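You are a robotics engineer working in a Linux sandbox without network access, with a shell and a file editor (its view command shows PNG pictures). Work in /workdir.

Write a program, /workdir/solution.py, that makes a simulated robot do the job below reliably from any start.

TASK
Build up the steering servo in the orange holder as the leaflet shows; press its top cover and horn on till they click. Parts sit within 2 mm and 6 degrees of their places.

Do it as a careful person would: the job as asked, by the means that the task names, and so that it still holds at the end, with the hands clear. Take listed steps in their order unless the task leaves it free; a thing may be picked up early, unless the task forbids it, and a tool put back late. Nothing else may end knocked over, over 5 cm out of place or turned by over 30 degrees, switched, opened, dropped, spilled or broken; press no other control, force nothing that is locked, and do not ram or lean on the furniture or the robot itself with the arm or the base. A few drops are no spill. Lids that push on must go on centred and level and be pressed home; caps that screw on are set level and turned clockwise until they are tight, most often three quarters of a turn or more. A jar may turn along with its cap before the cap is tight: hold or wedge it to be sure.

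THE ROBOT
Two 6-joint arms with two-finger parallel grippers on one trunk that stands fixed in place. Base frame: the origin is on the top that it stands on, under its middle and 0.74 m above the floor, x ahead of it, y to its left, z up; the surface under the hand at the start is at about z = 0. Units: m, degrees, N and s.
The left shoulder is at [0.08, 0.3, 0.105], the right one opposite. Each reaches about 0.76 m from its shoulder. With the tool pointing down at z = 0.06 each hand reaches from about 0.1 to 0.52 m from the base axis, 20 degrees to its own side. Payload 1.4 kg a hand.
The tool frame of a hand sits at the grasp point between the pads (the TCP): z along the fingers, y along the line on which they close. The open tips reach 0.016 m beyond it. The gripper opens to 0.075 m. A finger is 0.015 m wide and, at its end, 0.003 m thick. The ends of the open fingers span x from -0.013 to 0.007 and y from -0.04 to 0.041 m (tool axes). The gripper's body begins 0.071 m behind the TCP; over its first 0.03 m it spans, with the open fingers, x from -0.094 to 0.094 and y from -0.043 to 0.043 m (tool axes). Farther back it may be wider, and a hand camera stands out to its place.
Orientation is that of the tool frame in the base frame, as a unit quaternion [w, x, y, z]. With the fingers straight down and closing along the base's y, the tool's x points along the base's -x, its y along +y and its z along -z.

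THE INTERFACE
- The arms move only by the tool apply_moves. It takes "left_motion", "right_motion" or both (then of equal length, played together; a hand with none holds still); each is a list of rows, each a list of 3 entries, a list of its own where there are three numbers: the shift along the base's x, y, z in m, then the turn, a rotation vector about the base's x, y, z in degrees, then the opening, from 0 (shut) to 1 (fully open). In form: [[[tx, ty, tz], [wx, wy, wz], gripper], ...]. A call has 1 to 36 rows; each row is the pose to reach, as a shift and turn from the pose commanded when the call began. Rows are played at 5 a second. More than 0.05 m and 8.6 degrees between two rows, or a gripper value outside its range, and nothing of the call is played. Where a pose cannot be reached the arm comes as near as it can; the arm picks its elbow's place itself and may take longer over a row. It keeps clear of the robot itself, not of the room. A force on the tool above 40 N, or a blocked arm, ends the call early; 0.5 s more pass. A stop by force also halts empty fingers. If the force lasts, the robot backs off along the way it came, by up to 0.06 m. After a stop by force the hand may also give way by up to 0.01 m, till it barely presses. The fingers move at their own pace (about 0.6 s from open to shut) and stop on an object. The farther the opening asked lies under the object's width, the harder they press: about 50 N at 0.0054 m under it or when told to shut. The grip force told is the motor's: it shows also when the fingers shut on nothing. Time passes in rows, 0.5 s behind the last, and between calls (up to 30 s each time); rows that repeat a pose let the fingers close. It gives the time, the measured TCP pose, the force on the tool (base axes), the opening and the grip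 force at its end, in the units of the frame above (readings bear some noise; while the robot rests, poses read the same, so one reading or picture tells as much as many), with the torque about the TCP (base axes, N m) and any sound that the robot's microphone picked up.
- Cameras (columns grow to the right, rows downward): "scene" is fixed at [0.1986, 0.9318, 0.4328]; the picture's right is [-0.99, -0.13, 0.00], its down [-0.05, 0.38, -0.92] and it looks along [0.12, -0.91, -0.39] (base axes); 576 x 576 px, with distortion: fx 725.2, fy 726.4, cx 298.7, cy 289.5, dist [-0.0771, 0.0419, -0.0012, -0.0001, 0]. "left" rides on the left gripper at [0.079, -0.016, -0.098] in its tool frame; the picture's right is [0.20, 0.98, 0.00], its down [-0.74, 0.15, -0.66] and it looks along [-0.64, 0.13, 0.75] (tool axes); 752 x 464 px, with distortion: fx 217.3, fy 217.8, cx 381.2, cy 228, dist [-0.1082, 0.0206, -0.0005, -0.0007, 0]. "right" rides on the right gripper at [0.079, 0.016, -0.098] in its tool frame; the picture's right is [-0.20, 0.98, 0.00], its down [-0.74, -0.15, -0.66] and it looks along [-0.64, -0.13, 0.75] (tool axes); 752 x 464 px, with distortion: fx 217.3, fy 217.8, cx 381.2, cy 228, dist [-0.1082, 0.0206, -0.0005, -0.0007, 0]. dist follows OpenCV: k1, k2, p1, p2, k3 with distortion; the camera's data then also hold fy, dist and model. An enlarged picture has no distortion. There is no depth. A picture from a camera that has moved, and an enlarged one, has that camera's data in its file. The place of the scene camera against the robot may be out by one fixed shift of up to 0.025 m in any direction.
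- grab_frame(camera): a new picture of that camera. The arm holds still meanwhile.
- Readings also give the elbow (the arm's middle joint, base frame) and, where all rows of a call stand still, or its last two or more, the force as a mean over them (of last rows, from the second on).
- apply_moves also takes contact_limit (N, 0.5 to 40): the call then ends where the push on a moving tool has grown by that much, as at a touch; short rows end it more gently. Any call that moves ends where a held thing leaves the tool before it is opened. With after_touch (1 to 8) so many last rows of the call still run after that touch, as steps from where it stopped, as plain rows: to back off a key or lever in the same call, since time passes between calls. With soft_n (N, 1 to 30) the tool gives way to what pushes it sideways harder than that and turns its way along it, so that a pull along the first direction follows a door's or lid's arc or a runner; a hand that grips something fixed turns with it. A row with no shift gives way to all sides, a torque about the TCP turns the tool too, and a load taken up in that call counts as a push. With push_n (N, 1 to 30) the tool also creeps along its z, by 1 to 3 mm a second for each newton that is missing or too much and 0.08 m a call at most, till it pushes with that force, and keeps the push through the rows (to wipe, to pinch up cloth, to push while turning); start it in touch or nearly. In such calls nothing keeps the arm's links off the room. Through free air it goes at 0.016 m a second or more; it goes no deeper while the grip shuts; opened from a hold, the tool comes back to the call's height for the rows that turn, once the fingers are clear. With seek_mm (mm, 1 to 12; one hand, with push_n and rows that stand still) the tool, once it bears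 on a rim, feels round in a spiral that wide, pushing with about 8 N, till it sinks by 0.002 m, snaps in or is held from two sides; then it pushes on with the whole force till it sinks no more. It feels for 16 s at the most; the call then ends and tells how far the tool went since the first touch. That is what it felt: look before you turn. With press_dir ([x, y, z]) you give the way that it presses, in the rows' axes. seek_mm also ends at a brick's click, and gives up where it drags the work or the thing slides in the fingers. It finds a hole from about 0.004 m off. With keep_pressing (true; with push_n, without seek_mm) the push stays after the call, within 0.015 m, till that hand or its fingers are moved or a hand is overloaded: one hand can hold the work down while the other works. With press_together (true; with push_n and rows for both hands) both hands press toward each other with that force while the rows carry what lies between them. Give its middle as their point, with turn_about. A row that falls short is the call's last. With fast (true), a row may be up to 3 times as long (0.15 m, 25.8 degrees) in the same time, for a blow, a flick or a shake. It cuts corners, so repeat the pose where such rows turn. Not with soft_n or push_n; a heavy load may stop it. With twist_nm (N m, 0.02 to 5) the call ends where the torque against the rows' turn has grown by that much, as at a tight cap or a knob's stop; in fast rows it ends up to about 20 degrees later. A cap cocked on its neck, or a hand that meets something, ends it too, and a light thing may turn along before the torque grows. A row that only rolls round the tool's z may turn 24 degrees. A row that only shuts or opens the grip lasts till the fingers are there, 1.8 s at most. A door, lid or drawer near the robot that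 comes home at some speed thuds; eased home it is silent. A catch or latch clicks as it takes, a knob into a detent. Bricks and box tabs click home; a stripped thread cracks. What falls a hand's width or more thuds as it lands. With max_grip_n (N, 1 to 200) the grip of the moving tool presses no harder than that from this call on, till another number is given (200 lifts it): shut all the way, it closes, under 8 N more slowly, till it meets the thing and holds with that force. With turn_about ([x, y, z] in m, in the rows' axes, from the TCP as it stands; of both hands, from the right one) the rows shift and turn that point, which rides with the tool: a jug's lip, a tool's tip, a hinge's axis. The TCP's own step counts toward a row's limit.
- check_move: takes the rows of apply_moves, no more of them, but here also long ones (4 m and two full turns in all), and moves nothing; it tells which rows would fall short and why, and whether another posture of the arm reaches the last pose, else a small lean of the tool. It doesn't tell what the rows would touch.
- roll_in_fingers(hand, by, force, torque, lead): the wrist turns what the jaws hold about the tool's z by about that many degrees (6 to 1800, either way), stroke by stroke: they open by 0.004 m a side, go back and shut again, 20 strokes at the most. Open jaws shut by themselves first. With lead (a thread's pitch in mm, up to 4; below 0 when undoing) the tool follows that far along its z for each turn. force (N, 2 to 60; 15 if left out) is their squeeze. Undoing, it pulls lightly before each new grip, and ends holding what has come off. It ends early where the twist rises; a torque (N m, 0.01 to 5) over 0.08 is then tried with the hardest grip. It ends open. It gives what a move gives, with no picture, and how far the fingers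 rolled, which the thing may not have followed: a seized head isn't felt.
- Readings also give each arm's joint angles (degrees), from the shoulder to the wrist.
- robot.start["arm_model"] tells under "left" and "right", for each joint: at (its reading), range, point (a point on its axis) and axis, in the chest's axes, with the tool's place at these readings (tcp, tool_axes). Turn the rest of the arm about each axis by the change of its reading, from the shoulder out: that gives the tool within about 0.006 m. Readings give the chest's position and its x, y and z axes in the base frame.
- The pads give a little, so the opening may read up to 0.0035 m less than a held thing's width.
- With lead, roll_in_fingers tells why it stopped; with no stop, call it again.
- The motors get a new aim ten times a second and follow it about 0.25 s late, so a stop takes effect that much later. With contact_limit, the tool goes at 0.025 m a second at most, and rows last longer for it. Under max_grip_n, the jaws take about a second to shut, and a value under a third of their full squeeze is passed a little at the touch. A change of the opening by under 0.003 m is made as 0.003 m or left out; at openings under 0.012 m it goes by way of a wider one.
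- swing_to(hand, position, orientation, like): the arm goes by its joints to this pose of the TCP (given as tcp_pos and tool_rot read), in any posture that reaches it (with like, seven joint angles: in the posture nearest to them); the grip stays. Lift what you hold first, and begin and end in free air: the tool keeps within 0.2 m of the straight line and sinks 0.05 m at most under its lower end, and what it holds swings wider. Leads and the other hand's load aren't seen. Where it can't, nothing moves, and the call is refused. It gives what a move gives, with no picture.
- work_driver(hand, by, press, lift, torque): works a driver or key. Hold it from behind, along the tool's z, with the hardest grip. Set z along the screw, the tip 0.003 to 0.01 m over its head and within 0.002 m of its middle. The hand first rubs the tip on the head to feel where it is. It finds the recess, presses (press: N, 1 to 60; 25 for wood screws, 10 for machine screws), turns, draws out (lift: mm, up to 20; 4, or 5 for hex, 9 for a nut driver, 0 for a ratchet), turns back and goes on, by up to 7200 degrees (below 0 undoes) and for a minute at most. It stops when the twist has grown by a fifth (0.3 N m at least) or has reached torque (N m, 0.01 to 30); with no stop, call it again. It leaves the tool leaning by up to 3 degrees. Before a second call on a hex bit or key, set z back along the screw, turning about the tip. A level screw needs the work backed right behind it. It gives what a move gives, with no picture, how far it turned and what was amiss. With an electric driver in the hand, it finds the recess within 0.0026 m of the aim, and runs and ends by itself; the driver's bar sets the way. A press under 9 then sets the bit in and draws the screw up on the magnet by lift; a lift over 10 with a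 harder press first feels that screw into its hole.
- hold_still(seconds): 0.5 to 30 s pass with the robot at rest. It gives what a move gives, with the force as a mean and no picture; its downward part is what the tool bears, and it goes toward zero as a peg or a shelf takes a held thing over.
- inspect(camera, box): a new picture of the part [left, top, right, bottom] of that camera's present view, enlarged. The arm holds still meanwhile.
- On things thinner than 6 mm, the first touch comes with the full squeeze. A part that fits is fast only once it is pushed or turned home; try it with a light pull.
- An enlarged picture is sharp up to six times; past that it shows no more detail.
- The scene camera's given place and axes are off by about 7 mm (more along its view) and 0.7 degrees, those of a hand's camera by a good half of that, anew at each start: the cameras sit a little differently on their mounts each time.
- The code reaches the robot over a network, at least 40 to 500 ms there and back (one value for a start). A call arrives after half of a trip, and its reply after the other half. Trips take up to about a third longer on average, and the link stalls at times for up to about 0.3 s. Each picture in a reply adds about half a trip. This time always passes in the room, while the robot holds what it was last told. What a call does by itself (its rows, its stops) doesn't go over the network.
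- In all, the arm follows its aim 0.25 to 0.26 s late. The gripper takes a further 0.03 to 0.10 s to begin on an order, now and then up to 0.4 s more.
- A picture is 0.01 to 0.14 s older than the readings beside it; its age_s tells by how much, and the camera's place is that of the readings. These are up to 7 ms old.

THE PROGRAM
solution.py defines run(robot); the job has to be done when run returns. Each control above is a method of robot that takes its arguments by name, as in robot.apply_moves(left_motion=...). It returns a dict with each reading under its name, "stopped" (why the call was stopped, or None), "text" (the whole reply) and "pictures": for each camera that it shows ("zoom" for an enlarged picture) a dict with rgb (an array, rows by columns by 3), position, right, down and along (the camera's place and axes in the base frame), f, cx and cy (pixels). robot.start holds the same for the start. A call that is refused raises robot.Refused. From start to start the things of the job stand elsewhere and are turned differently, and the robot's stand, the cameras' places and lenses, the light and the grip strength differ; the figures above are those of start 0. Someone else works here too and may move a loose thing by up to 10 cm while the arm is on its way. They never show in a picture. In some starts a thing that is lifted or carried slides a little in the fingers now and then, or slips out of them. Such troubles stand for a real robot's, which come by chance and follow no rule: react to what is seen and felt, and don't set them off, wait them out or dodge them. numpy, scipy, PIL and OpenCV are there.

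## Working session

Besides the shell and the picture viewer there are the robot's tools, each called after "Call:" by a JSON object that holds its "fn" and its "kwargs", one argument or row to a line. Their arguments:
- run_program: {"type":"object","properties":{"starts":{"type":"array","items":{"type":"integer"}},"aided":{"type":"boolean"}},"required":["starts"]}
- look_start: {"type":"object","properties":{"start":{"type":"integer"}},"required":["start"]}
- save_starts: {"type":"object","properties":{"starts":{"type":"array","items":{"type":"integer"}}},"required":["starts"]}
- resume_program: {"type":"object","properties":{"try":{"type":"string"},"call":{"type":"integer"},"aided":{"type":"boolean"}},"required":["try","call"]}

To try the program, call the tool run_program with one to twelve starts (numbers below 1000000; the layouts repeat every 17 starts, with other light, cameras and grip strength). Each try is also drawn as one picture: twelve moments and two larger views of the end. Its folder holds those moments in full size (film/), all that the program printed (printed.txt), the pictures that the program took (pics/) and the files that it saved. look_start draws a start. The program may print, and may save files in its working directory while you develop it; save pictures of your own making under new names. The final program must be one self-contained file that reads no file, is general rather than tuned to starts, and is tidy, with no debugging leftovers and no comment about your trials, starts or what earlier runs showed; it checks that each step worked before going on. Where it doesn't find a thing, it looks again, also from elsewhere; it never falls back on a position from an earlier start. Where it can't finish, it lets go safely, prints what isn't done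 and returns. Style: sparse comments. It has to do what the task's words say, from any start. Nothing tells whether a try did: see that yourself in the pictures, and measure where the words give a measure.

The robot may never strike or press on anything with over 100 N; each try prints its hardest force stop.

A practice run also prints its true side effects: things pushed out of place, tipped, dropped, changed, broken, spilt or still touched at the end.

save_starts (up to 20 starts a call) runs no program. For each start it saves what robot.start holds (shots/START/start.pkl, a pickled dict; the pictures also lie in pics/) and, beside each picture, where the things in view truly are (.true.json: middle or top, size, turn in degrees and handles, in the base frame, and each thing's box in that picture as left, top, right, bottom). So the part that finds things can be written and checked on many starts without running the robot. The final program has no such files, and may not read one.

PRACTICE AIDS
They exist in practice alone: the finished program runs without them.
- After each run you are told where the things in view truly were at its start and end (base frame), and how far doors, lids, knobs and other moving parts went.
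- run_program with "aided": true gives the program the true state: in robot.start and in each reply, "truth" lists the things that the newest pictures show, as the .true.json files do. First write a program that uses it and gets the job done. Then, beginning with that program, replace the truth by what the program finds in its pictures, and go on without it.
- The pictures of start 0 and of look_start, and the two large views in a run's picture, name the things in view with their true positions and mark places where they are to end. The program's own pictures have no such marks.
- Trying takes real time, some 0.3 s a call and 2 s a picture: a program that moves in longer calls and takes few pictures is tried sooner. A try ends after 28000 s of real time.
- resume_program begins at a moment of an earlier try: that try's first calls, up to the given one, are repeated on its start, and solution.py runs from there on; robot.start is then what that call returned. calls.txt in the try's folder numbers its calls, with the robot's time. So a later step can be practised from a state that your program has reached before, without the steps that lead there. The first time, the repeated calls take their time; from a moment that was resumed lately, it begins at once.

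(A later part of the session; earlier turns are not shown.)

```bash
cd /workdir && ls -la . src runs && cat build.py && cat src/a_geo.py && cat src/b_vis.py
```

```text
.:
total 196
drwxr-xr-x  7 agent agent  4096 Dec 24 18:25 .
drwxr-xr-x 22 root  root   4096 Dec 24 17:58 ..
-rw-r--r--  1 agent agent  1279 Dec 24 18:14 b1.py
-rw-r--r--  1 agent agent  2628 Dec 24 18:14 b2.py
-rw-r--r--  1 agent agent  2834 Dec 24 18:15 b3.py
-rw-r--r--  1 agent agent  1604 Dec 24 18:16 b4.py
-rw-r--r--  1 agent agent  1450 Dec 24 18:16 b5.py
-rw-r--r--  1 agent agent   784 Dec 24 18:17 b6.py
-rw-r--r--  1 agent agent  2090 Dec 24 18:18 b7.py
-rw-r--r--  1 agent agent  1349 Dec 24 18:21 b8.py
-rw-r--r--  1 agent agent   762 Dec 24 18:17 blockT.pkl
-rw-r--r--  1 agent agent   341 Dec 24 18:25 build.py
-rw-r--r--  1 agent agent  3109 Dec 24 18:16 dev.py
-rw-r--r--  1 agent agent  1441 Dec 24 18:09 explib.py
-rw-r--r--  1 agent agent   726 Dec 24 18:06 kin.py
-rw-r--r--  1 agent agent 20105 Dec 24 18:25 lib.py
-rw-r--r--  1 agent agent  2416 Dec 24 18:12 m1.py
-rw-r--r--  1 agent agent 70321 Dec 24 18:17 obs.pkl
drwxr-xr-x  2 agent agent  4096 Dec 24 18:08 pics
drwxr-xr-x  9 agent agent  4096 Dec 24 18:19 runs
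drwxr-xr-x 19 agent agent  4096 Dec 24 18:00 shots
-rw-r--r--  1 agent agent  3187 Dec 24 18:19 solution.py
drwxr-xr-x  2 agent agent  4096 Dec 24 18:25 src
drwxr-xr-x  3 agent agent  4096 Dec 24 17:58 start0
-rw-r--r--  1 agent agent   590 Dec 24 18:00 tr.py
-rw-r--r--  1 agent agent   582 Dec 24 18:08 util.py
-rw-r--r--  1 agent agent  7991 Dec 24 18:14 vis.py

runs:
total 36
drwxr-xr-x 9 agent agent 4096 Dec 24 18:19 .
drwxr-xr-x 7 agent agent 4096 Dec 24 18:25 ..
drwxr-xr-x 4 agent agent 4096 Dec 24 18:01 002_start12
drwxr-xr-x 3 agent agent 4096 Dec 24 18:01 003_start12
drwxr-xr-x 4 agent agent 4096 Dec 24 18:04 004_start0
drwxr-xr-x 4 agent agent 4096 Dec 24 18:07 005_start0
drwxr-xr-x 4 agent agent 4096 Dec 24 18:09 006_start1
drwxr-xr-x 4 agent agent 4096 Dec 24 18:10 007_start1
drwxr-xr-x 4 agent agent 4096 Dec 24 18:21 008_start0

src:
total 32
drwxr-xr-x 2 agent agent 4096 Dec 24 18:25 .
drwxr-xr-x 7 agent agent 4096 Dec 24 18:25 ..
-rw-r--r-- 1 agent agent 2193 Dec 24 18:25 a_geo.py
-rw-r--r-- 1 agent agent 7973 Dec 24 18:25 b_vis.py
-rw-r--r-- 1 agent agent 9939 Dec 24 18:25 c_arm.py
import sys,glob
parts=sorted(glob.glob('/workdir/src/*.py'))
src=''.join(open(p).read() for p in parts)
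open('/workdir/lib.py','w').write(src)
if len(sys.argv)>1:
    for a in sys.argv[1:]:
        if a!='final': src+='\n\n'+(open(a).read() if a.endswith('.py') else a)+'\n'
    open('/workdir/solution.py','w').write(src.rstrip('\n')+'\n')
"""Builds the steering servo in the orange holder. Lengths are in mm, angles in degrees."""
import itertools

import cv2
import numpy as np
from numpy.linalg import inv, norm
from scipy.ndimage import gaussian_filter1d
from scipy.spatial.transform import Rotation


class Trouble(Exception):
    """A step did not work; it may be tried again."""


# ---------------------------------------------------------------- geometry

def frame(R=None, p=(0, 0, 0)):
    T = np.eye(4)
    if R is not None:
        T[:3, :3] = R
    T[:3, 3] = p
    return T


def rot(v):
    return cv2.Rodrigues(np.radians(np.asarray(v, float)))[0]


def rotvec(R):
    return Rotation.from_matrix(R).as_rotvec(degrees=True)


def flat(x, y, z=0, yaw=0):
    return frame(rot([0, 0, yaw]), (x, y, z))


def nudge(T, d):
    return T @ frame(rot(d[3:]), d[:3])


def twist(T):
    return np.r_[T[:3, 3], rotvec(T[:3, :3])]


def shifted(T, d):
    return frame(None, d) @ T


def raised(T, h):
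    return shifted(T, (0, 0, h))


def carry(T, P):
    return np.asarray(P, float) @ T[:3, :3].T + T[:3, 3]


def heading(T):
    return np.degrees(np.arctan2(T[1, 0] - T[0, 1], T[0, 0] + T[1, 1]))


def tilt(T):
    return np.degrees(np.arccos(np.clip(T[2, 2], -1, 1)))


def wrap(a, period=360):
    return (a + period / 2) % period - period / 2


def ring(r, z, x=0, y=0, n=48):
    a = np.arange(n) * 2 * np.pi / n
    return np.c_[x + r * np.cos(a), y + r * np.sin(a), np.full(n, float(z))]


def drum(r, z0, z1, x=0, y=0):
    return np.r_[ring(r, z0, x, y), ring(r, z1, x, y)]


def rect(a, b, z, r=0.01, x=0):
    t = np.radians(np.linspace(0, 90, 5))
    return np.concatenate([
        np.c_[x + sx * (a - r) + r * np.cos(t + k * np.pi / 2), sy * (b - r) + r * np.sin(t + k * np.pi / 2), [z] * 5]
        for k, (sx, sy) in enumerate(((1, 1), (-1, 1), (-1, -1), (1, -1)))])


def box(a, b, z0, z1, r=0.01, bevel=0.0, x=0):
    layers = []
    for u in np.radians([0, 30, 60, 90] if bevel else [0]):
        inset, rise = bevel * (1 - np.cos(u)), bevel * (1 - np.sin(u))
        layers += [rect(a - inset, b - inset, z, max(r - inset, 0.01), x) for z in (z0 + rise, z1 - rise)]
    return np.concatenate(layers)


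# ---------------------------------------------------------------- fitting outlines to pictures

class Shot:
    """A picture, split into brightness, red-green and green-blue."""

    def __init__(self, pic):
        self.rgb = pic['rgb']
        self.h, self.w = self.rgb.shape[:2]
        self.f = np.array([pic['f'], pic.get('fy', pic['f'])])
        self.c = np.array([pic['cx'], pic['cy']])
        self.dist = pic.get('dist')
        self.told = frame(np.array([pic['right'], pic['down'], pic['along']]).T, np.array(pic['position']) * 1e3)
        r, g, b = cv2.split(cv2.GaussianBlur(self.rgb.astype(np.float32), (0, 0), 0.7))
        s = r + g + b + 30
        self.ch = np.dstack([np.log(s), (r - g) / s, (g - b) / s])
        self.hidden = []

    def project(self, T, P):
        C = carry(T, P)
        x = C[..., :2] / np.maximum(C[..., 2:], 1.0)
        if self.dist is not None:
            k1, k2, p1, p2, _ = self.dist
            r2 = np.minimum((x * x).sum(-1, keepdims=True), 6)
            x = x * (1 + k1 * r2 + k2 * r2 * r2) + 2 * x[..., :1] * x[..., 1:] * [p1, p2] + (r2 + 2 * x * x) * [p2, p1]
        return x * self.f + self.c

    def ground(self, camera, uv, z):
        """Where the rays through these pixels meet the level z."""
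        x = (np.reshape(uv, (-1, 2)) - self.c) / self.f
        if self.dist is not None:
            seen = x.copy()
            for _ in range(12):
                r2 = np.minimum((x * x).sum(-1, keepdims=True), 6)
                x = seen / (1 + self.dist[0] * r2 + self.dist[1] * r2 * r2)
        d = np.c_[x, np.ones(len(x))] @ camera[:3, :3].T
        return camera[:3, 3] + d * (z - camera[2, 3]) / np.minimum(d[:, 2:], -1e-3)

    def hull(self, T, P):
        uv = self.project(T, P)
        i = cv2.convexHull(np.clip(uv, -2e4, 2e4).astype(np.float32), returnPoints=False).ravel()
        return i, uv[i]

    def shows(self, uv, hidden=None, margin=3):
        ok = (uv > 4).all(1) & (uv < [self.w - 5, self.h - 5]).all(1)
        for poly in self.hidden if hidden is None else hidden:
            e = np.roll(poly, -1, 0) - poly
            n = np.c_[e[:, 1], -e[:, 0]] / (norm(e, axis=1)[:, None] + 1e-9)
            ok &= (uv @ n.T - (n * poly).sum(1)).max(1) > margin
        return ok


def sample(image, uv):
    g = np.float32(uv).reshape(len(uv), -1, 2)
    v = cv2.remap(image, g[..., 0], g[..., 1], cv2.INTER_LINEAR, borderMode=cv2.BORDER_REPLICATE)
    return v.reshape(uv.shape[:-1] + image.shape[2:])


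class Piece:
    """A convex solid or mark, or a toothed loop. It hides the pieces after it in a model.

    cue weighs the picture's channels so that their sum is higher inside the outline than outside.
    """

    def __init__(self, P, cue=None, name='', either=False, hides=True, loop=False, weight=1.0):
        self.P, self.cue, self.name = np.asarray(P, float), cue, name
        self.either, self.hides, self.loop, self.weight = either, hides, loop, weight


def outline(shot, T, model, step=5):
    """Points and outward normals along the visible outlines of a model."""
    hidden, edges = list(shot.hidden), []
    for piece in model:
        i, cover = shot.hull(T, piece.P)
        if len(i) < 3:
            continue
        if piece.cue is not None:
            P = piece.P if piece.loop else piece.P[i]
            poly = shot.project(T, P)
            e = np.roll(poly, -1, 0) - poly
            length = norm(e, axis=1)
            run = np.r_[0, np.cumsum(length)]
            if piece.loop:
                s = run[:-1] + length / 2
            else:
                n = int(np.clip(run[-1] / step, 12, 500))
                s = (np.arange(n) + 0.5) * run[-1] / n
            j = np.searchsorted(run, s) - 1
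            t = ((s - run[j]) / length[j])[:, None]
            X = P[j] * (1 - t) + np.roll(P, -1, 0)[j] * t
            uv, N = shot.project(T, X), np.c_[e[j, 1], -e[j, 0]] / length[j, None]
            ok = shot.shows(uv, hidden)
            if ok.any():
                edges.append(dict(piece=piece, X=X[ok], uv=uv[ok], N=N[ok]))
        if piece.hides:
            hidden.append(cover)
    return edges


def seek_edges(shot, T, model, reach):
    edges = outline(shot, T, model)
    across, off = np.arange(-reach - 3, reach + 4), np.arange(-reach, reach + 1)
    for edge in edges:
        piece, N = edge['piece'], edge['N']
        along = np.arange(-1, 2) if piece.loop else np.arange(-2, 3)
        grid = (edge['uv'][:, None, None] + (N[:, ::-1] * [-1, 1])[:, None, None] * along[:, None, None]
                + N[:, None, None] * across[:, None])
        profile = sample(shot.ch, grid).mean(1) @ np.float32(piece.cue)
        d = -gaussian_filter1d(profile, 1.0, axis=1, order=1)[:, 2:-2]
        d = np.abs(d) if piece.either else d
        mid = d[:, 1:-1]
        peak = (mid >= d[:, :-2]) & (mid > d[:, 2:]) & (mid > 0)
        score = np.sqrt(mid * peak) * np.exp(-0.5 * (off / (0.8 * reach)) ** 2)
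        j, rows = score.argmax(1), np.arange(len(d))
        a, b, c = d[rows, j], d[rows, j + 1], d[rows, j + 2]
        edge['off'] = off[j] + np.clip(0.5 * (a - c) / np.minimum(a - 2 * b + c, -1e-9), -0.5, 0.5)
        edge['w'] = np.clip((b - 0.008) / 0.03, 0, 1) * peak[rows, j] * piece.weight
    return edges


class Fit:
    """The pose T of a model before the camera, pulled onto the picture's edges."""

    def __init__(self, shot, T, model, sigma, reaches=(12, 8, 5, 3, 2), prior=None):
        prior = T if prior is None else prior
        stiff = np.array(sigma, float) ** -2
        self.T, self.quality, self.count, self.share = T, 0.0, 0, {}
        for reach in reaches:
            edges = seek_edges(shot, T, model, reach)
            if not edges:
                return
            X, N, uv, off, strength = (np.concatenate([e[k] for e in edges]) for k in ('X', 'N', 'uv', 'off', 'w'))
            J = np.array([((shot.project(nudge(T, d), X) - uv) * N).sum(1) for d in np.eye(6) * 0.01]).T / 0.01
            drift, x = twist(inv(prior) @ T), np.zeros(6)
            for c in np.geomspace(reach, max(reach / 4, 0.7), 6):
                w = strength / (1 + ((off - J @ x) / c) ** 2) ** 2 / (2 * c) ** 2
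                H = J.T @ (J * w[:, None]) + np.diag(stiff)
                x = np.linalg.solve(H, J.T @ (w * off) - drift * stiff)
            T = nudge(T, x)
        good = (np.abs(off - J @ x) < 1.2) & (strength > 0.1)
        names = np.concatenate([[e['piece'].name] * len(e['X']) for e in edges])
        self.T, self.cov, self.quality, self.count = T, inv(H), good.mean(), good.sum()
        self.share = {name: good[names == name].mean() for name in set(names)}


def slide(shot, poses, model, reach, steps=14):
    """Ranks the poses, each shifted across the picture by up to reach pixels to where it fits best."""
    k = max(1.0, reach / steps)
    blurred = cv2.GaussianBlur(shot.ch, (0, 0), 0.7 * k)
    gx, gy = (cv2.Sobel(blurred, cv2.CV_32F, *a) * k / 8 for a in ((1, 0), (0, 1)))
    s = np.arange(-reach, reach + 0.1, k)
    shifts = np.stack(np.meshgrid(s, s), -1).reshape(-1, 2)
    slopes = {p.cue: np.dstack([gx @ np.float32(p.cue), gy @ np.float32(p.cue)]) for p in model if p.cue}
    ranked = []
    for T in poses:
        total, n = np.zeros(len(shifts)), 15.0
        for edge in outline(shot, T, model, 4 * k):
            piece, N = edge['piece'], np.float32(edge['N'])
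            g = sample(slopes[piece.cue], np.float32(edge['uv'])[:, None] + np.float32(shifts))
            d = -g[..., 0] * N[:, :1] - g[..., 1] * N[:, 1:]
            d = (np.abs(d) if piece.either else d) - 0.5 * np.abs(g[..., 0] * N[:, 1:] - g[..., 1] * N[:, :1])
            total += np.tanh(np.maximum(d, 0) / 0.05).sum(0) * piece.weight
            n += len(N) * piece.weight
        j = total.argmax()
        depth = carry(T, model[-1].P.mean(0))[2]
        ranked.append((total[j] / n, shifted(T, np.r_[shifts[j] / shot.f * depth, 0])))
    return [T for _, T in sorted(ranked, key=lambda r: -r[0])]
```

```bash
cd /workdir && cat src/c_arm.py && cat tr.py && cat dev.py util.py
```

```text
# ---------------------------------------------------------------- the arms

DOWN = np.diag([-1.0, 1.0, -1.0])
TIP = 16.0
FULL_GAP = 75.0
WRIST_TO_TCP = np.array([44.0, 0.0, 166.3])
SHOULDER, UPPER_ARM, FOREARM, WRIST = np.array([20.0, 105.0]), 264.0, np.array([245.0, 60.0]), 74.0
JOINT_LOW = np.array([-145, -88, 2, -88, -88, -118])
JOINT_HIGH = np.array([145, 118, 175, 88, 88, 118])
FINGER_CUE = (-0.5, 3, -2)


def finger_solids(gap):
    """Generous bounds of both fingers in the tool frame."""
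    low = [(7.5, 0, 16.6), (7.5, 3.4, 16.6), (-3.5, 0, 16.6), (-3.5, 3.4, 16.6)]
    mid = [(7.5, 0, 0), (7.5, 6.5, 0), (-23, 0, 0), (-23, 6.5, 0)]
    high = [(7.5, 0, -40), (7.5, 32, -40), (-75, 0, -40), (-75, 20, -40)]
    return [(np.array(a + b) + [0, gap / 2, 0]) * [1, s, 1] for s in (-1, 1) for a, b in ((low, mid), (mid, high))]


def fingertips(gap):
    tip = np.array([(7, 0.06, 15.7), (7, 2.0, 16.35), (7, 3, 15.5), (-3.3, 0.06, 15.7), (7, 0, 0), (7, 5.77, 0), (-19, 0, 0)])
    rest = Piece([(7, y, z) for y in (-60, 60) for z in (1, -30)])
    return [rest] + [Piece((tip + [0, gap / 2, 0]) * [1, s, 1], FINGER_CUE, f'tip{s}') for s in (-1, 1)]


class Arm:
    """One arm. Its true pose is the read one corrected by joint offsets that are learnt from pictures."""

    SPREAD = np.array([1.5, 2, 2.5, 3, 3, 2, 12, 12, 8, 1.2, 1.2, 1.0, 0.4, 0.4, 0.3])

    def __init__(self, robot, side):
        self.robot, self.side = robot, side
        start = robot.start
        self.base = np.array(start['arm_model'][side]['point'][0][:2]) * 1e3 + np.array(start['chest position'][:2]) * 1e3
        self.error, self.cov = np.zeros(15), np.diag(self.SPREAD ** 2)
        self.take(start)
        self.aim, self.seen_at, self.grip = self.read, self.read, self.gap
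        self.wide = Shot(start['pictures'][side])
        self.mount = inv(self.read) @ self.wide.told
        self.calibrated = False
        self.load = None

    def take(self, reply):
        w, x, y, z = reply[self.side + '_tool_rot']
        self.read = frame(Rotation.from_quat([x, y, z, w]).as_matrix(), np.array(reply[self.side + '_tcp_pos']) * 1e3)
        self.gap = reply[self.side + '_opening'] * 1e3
        self.force = np.array(reply.get(self.side + '_mean force', reply[self.side + '_contact_force']))
        self.reply = reply

    def joints(self, T):
        """Base azimuth, shoulder, elbow, wrist pitch, wrist swing and roll for a pose."""
        W = T[:3, 3] - T[:3, :3] @ WRIST_TO_TCP - [*self.base, 0]
        azimuth = np.degrees(np.arctan2(W[1], W[0]))
        M = rot([0, 0, -azimuth]) @ T[:3, :3] @ DOWN
        pitch, swing, roll = np.arctan2(M[0, 2], M[2, 2]), -np.arcsin(np.clip(M[1, 2], -1, 1)), np.arctan2(M[1, 0], M[1, 1])
        d = np.array([norm(W[:2]), W[2]]) + WRIST * np.array([np.sin(pitch), np.cos(pitch)]) - SHOULDER
        a, b = UPPER_ARM, norm(FOREARM)
        bend = np.arccos(np.clip((d @ d - a * a - b * b) / (2 * a * b), -1, 1))
        shoulder = np.arctan2(d[0], d[1]) - np.arctan2(b * np.sin(bend), a + b * np.cos(bend))
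        elbow = bend + np.arctan2(FOREARM[1], FOREARM[0])
        return np.r_[azimuth, np.degrees([shoulder, elbow, np.pi + pitch - shoulder - elbow, swing, roll])]

    def links(self, q):
        """The frames of the elbow, the wrist and the tool at these joint angles."""
        shoulder = flat(*self.base, 0, q[0]) @ frame(rot([0, q[1], 0]), (SHOULDER[0], 0, SHOULDER[1]))
        elbow = shoulder @ frame(rot([0, q[2] - 90, 0]), (0, 0, UPPER_ARM))
        wrist = elbow @ frame(rot([0, q[3] - 90, 0]), (FOREARM[0], 0, FOREARM[1]))
        R = rot([q[4], 0, 0]) @ rot([0, 0, q[5]]) @ DOWN
        return elbow, wrist, wrist @ frame(R, R @ WRIST_TO_TCP - [0, 0, WRIST])

    def true(self, q, error=None):
        e = self.error if error is None else error
        T = self.links(q + e[:6])[2]
        return frame(rot(e[12:]) @ T[:3, :3], T[:3, 3] + e[6:9] + e[9:12])

    def solve(self, T):
        """The joint readings at which the tool truly has this pose."""
        e = self.error
        return self.joints(frame(rot(-e[12:]) @ T[:3, :3], T[:3, 3] - e[6:9] - e[9:12])) - e[:6]

    def slack(self, T):
        """How far the joints are from their ends at this pose; below zero it is out of reach."""
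        q = self.solve(T)
        return min((q - JOINT_LOW).min(), (JOINT_HIGH - q).min(), (q[2] + self.error[2] - 22) / 2)

    @property
    def pose(self):
        return self.true(self.joints(self.read))

    @property
    def camera(self):
        return self.pose @ self.mount

    def correct(self, fit, place, doubt):
        """Learns the arm's error from a thing seen near place, and returns the thing's best pose."""
        moved = twist(inv(self.seen_at) @ self.read)
        keep = np.r_[np.ones(9), np.full(6, np.exp(-norm(moved[:3]) / 120 - norm(moved[3:]) / 50))]
        self.seen_at, self.error = self.read, self.error * keep
        play = np.r_[np.zeros(9), 0.6, 0.6, 0.4, 0.08, 0.08, 0.1]
        self.cov = self.cov * np.outer(keep, keep) + np.diag(self.SPREAD ** 2 * (1 - keep ** 2) + play ** 2)
        q, V = self.joints(self.read), np.diag(np.array(doubt, float) ** 2)
        noise = 4 * fit.cov + np.diag([0.03, 0.03, 0.03, 0.05, 0.05, 0.05]) ** 2

        def miss(e):
            return twist(inv(place) @ self.true(q, e) @ self.mount @ fit.T)

        e = self.error
        for _ in range(3):
            y = miss(e)
            H = np.array([miss(e + d) - y for d in np.eye(15) * 0.01]).T / 0.01
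            S = inv(H @ self.cov @ H.T + V + noise)
            pull = S @ (y + H @ (self.error - e))
            e = self.error - self.cov @ H.T @ pull
        self.error, self.cov = e, self.cov - self.cov @ H.T @ S @ H @ self.cov
        return nudge(place, V @ pull)

    def play(self, poses, rest=1, **options):
        """Sends read-space poses as rows; false if the call was stopped."""
        for k in range(0, len(poses), 30):
            part = poses[k:k + 30]
            rows = [[list((T[:3, 3] - self.aim[:3, 3]) / 1e3), list(rotvec(T[:3, :3] @ self.aim[:3, :3].T)),
                     float(np.clip(self.grip / FULL_GAP, 0, 1))] for T in part]
            rows += rows[-1:] * (rest if k + 30 >= len(poses) else 0)
            self.take(self.robot.apply_moves(**{self.side + '_motion': rows}, **options))
            if self.reply['stopped']:
                self.aim = self.read
                return False
            self.aim = part[-1]
        return True

    def follow(self, way, pace=30.0, **options):
        """Goes through these joint readings in even rows."""
        poses, last = [], self.joints(self.aim)
        for q in way:
            ends = [self.links(last + (q - last) * t)[2] for t in np.linspace(0, 1, 5)]
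            steps = np.array([twist(inv(a) @ b) for a, b in zip(ends, ends[1:])])
            n = int(4 * max(norm(steps[:, :3], axis=1).max() / pace, norm(steps[:, 3:], axis=1).max() / 7)) + 1
            poses += [self.links(last + (q - last) * (i + 1) / n)[2] for i in range(n)]
            last = q
        return self.play(poses, **options)

    def line(self, T, pace=10.0, **options):
        """Aims straight at a true pose."""
        A = self.true(self.joints(self.aim))
        d, w = T[:3, 3] - A[:3, 3], rotvec(T[:3, :3] @ A[:3, :3].T)
        n = int(max(norm(d) / pace, norm(w) / 6)) + 1
        way = [frame(rot(w * t) @ A[:3, :3], A[:3, 3] + d * t) for t in np.arange(1, n + 1) / n]
        return self.play([self.links(self.solve(P))[2] for P in way], **options)

    def step(self, d, turn=(0, 0, 0), **options):
        """Shifts and turns the aim, so that friction and play are taken up."""
        A = self.true(self.joints(self.aim))
        return self.line(frame(rot(turn) @ A[:3, :3], A[:3, 3] + d), **options)

    def set_gap(self, gap, **options):
        self.grip = gap
        self.play([self.aim], rest=3, **options)

    def settle(self):
        """In free air the aim lies near the reading; mends it where it was lost."""
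        off = twist(inv(self.aim) @ self.read)
        lost = norm(off[:3]) > 8 or norm(off[3:]) > 2.5
        if lost:
            self.aim = self.read
        return not lost

    def dress(self, pic):
        shot = Shot(pic)
        solids = finger_solids(self.gap) + [box(50, 70, -110, -40, x=-42)]
        if self.load:
            solids += [carry(self.load.held, P) for P in self.load.solids]
        shot.hidden = [shot.hull(inv(self.mount), P)[1] for P in solids]
        return shot

    def snap(self):
        return self.dress(self.robot.grab_frame(camera=self.side)['pictures'][self.side])

    def zoom(self, points, margin):
        """An enlarged picture of these points in the tool frame."""
        wide, C = self.wide, carry(inv(self.mount), points)
        uv = wide.project(np.eye(4), C)
        pad = margin * wide.f[0] / max(C[:, 2].mean(), 50)
        size = np.array([wide.w, wide.h])
        low, high = np.clip(uv.min(0) - pad, 0, size), np.clip(uv.max(0) + pad, 0, size)
        half = size / 2 * np.clip(((high - low) / size).max(), 1 / 6, 0.7)
        mid = np.clip((low + high) / 2, half, size - half)
        corners = [int(v) for v in np.r_[mid - half, mid + half]]
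        return self.dress(self.robot.inspect(camera=self.side, box=corners)['pictures']['zoom'])

    def calibrate(self):
        """Finds where the camera truly sits, from the fingertips."""
        model = fingertips(self.gap)
        shot = self.zoom(np.r_[model[1].P[:4], model[2].P[:4]], 12)
        shot.hidden, told = [], inv(self.mount)
        poses = slide(shot, [shifted(told, (0, 0, z)) for z in range(-10, 11, 2)], model, shot.f[0] * 0.08, 30)
        fits = [Fit(shot, T, model, (9, 9, 9, 0.05, 0.05, 0.05), (8, 5, 3, 2, 2)) for T in poses[:3]]
        fit = max(fits, key=lambda f: f.quality)
        if len(fit.share) == 2 and min(fit.share.values()) > 0.7:
            self.mount, self.calibrated = inv(fit.T), True


import json,pickle
for s in range(17):
    T={}
    for c in ['scene','left','right']:
        for t in json.load(open(f'shots/{s}/pics/000_{c}.true.json'))['things']:
            T[(t['name'],tuple(t['centre']))]=t
    d=pickle.load(open(f'shots/{s}/start.pkl','rb'))
    print('==',s,d['left_tcp_pos'],d['right_tcp_pos'],d['pictures']['scene']['position'],d['arm_model']['left']['point'][0])
    print('   '+'; '.join(f"{t['name']} {t['centre'][0]:.3f},{t['centre'][1]:.3f} {t['yaw']:.0f}" for t in T.values() if 'gear' not in t['name'] and t['name'] not in('dust seal','ball bearing')))
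from vis import *
from util import *
from scipy.optimize import least_squares
np.set_printoptions(precision=2,suppress=True,linewidth=170)
def q2R(q): return Rotation.from_quat([q[1],q[2],q[3],q[0]]).as_matrix()
def tool(r,h='left'): return frame(q2R(r[h+'_tool_rot']),np.array(r[h+'_tcp_pos'])*1e3)
def draw(shot,T,model,crop=True,S=1):
    im=(255*(shot.rgb/255.)**.7).astype(np.uint8)
    im=cv2.resize(im,None,fx=S,fy=S,interpolation=cv2.INTER_CUBIC)
    outs=seek_edges(shot,T,model,3)
    for o in outs:
        for uv,off,w in zip(o['uv'],o['off'],o['w']):
            c=(0,255,255) if abs(off)<1.5 and w>.1 else (255,0,255)
            cv2.circle(im,tuple(np.round(((uv+.5)*S-.5)*16).astype(int)),12,c,-1,cv2.LINE_AA,4)
    for p in shot.hidden: cv2.polylines(im,[np.int32(p*S)],True,(255,255,0))
    if crop and outs:
        uv=np.concatenate([o['uv'] for o in outs])*S;a=np.maximum(uv.min(0)-15,0).astype(int);b=(uv.max(0)+15).astype(int)
        im=im[a[1]:b[1],a[0]:b[0]]
    return im
def fitsize(im,n):
    s=n/max(im.shape[:2]);return cv2.resize(im,None,fx=s,fy=s,interpolation=cv2.INTER_AREA if s<1 else cv2.INTER_CUBIC)
def finger(side,gap):
    P=[(x,side*(gap/2+y),z) for x,y,z in ((8,0,17),(-4,0,17),(8,4,17),(-4,4,17),(8,0,-40),(8,28,-40),(-60,0,-40),(-60,20,-40))]
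    return np.array(P,float)
def bundle(views,mk,dims,free,reaches=(6,4,3,2,2),sig=3,share=None,rs=3):
    dims=dict(dims);d0=np.array([dims[k] for k in free]);Ts=[T for s,T in views]
    for reach in reaches:
        n=len(free)
        Js=[];offs=[];ws=[];names=[]
        for v,(s,_) in enumerate(views):
            T=Ts[v];M=mk({**dims,'v':v});Ms=[mk({**dims,'v':v,k:dims[k]+.01}) for k in free];v=v if share is None else share[v]
            for o in seek_edges(s,T,M,reach,3):
                J=np.zeros((len(o['X']),n+6*len(views)))
                for i,m in enumerate(Ms):
                    P=m[o['k']].P;J[:,i]=((s.project(T,P[o['a']]*(1-o['t'])+P[o['b']]*o['t'])-o['uv'])*o['N']).sum(1)/.01
                for i,d in enumerate(np.eye(6)*.01): J[:,n+6*v+i]=((s.project(nudge(T,d),o['X'])-o['uv'])*o['N']).sum(1)/.01
                Js.append(J);offs.append(o['off']);ws.append(o['w']);names+= [o['piece'].name or str(o['k'])]*len(J)
        J=np.concatenate(Js);off=np.concatenate(offs);w0=np.concatenate(ws);x=np.zeros(J.shape[1]);names=np.array(names)
        pr=np.r_[np.full(n,1/sig**2),np.tile([1/9.]*3+[1/rs**2]*3,len(views))];e=np.r_[np.array([dims[k] for k in free])-d0,np.zeros(6*len(views))]
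        for c in np.geomspace(reach,max(reach/4,.6),8):
            w=w0/(1+((off-J@x)/c)**2)**2/c**2;H=J.T@(J*w[:,None])+np.diag(pr);x=np.linalg.solve(H,J.T@(w*off)-pr*e)
        for i,k in enumerate(free): dims[k]+=x[i]
        Ts=[nudge(T,x[n+6*v:n+6*v+6]) for v,T in zip(share or range(len(Ts)),Ts)]
    sd=np.sqrt(np.diag(np.linalg.inv(H)))
    print(' '.join(f'{k}={dims[k]:.2f}({sd[i]:.2f})' for i,k in enumerate(free)))
    r=off-J@x
    print(' '.join(f'{k}:{np.mean((abs(r[names==k])<1.2)&(w0[names==k]>.1)):.2f}/{np.median(abs(r[names==k])):.2f}' for k in np.unique(names)))
    return dims,Ts
import numpy as np, pickle, cv2
from PIL import Image
def sheet(ims,name,cols=2,gamma=0.7,scale=1):
    h=max(i.shape[0] for i in ims);w=max(i.shape[1] for i in ims)
    rows=(len(ims)+cols-1)//cols
    W=np.zeros((rows*h,cols*w,3),np.uint8)
    for j,i in enumerate(ims):
        if i.ndim==2: i=np.dstack([i]*3)
        W[j//cols*h:j//cols*h+i.shape[0],j%cols*w:j%cols*w+i.shape[1]]=(255*(i/255.)**gamma)
    if scale!=1: W=cv2.resize(W,None,fx=scale,fy=scale,interpolation=cv2.INTER_AREA if scale<1 else cv2.INTER_CUBIC)
    Image.fromarray(W).save('/workdir/pics/'+name+'.png')
```

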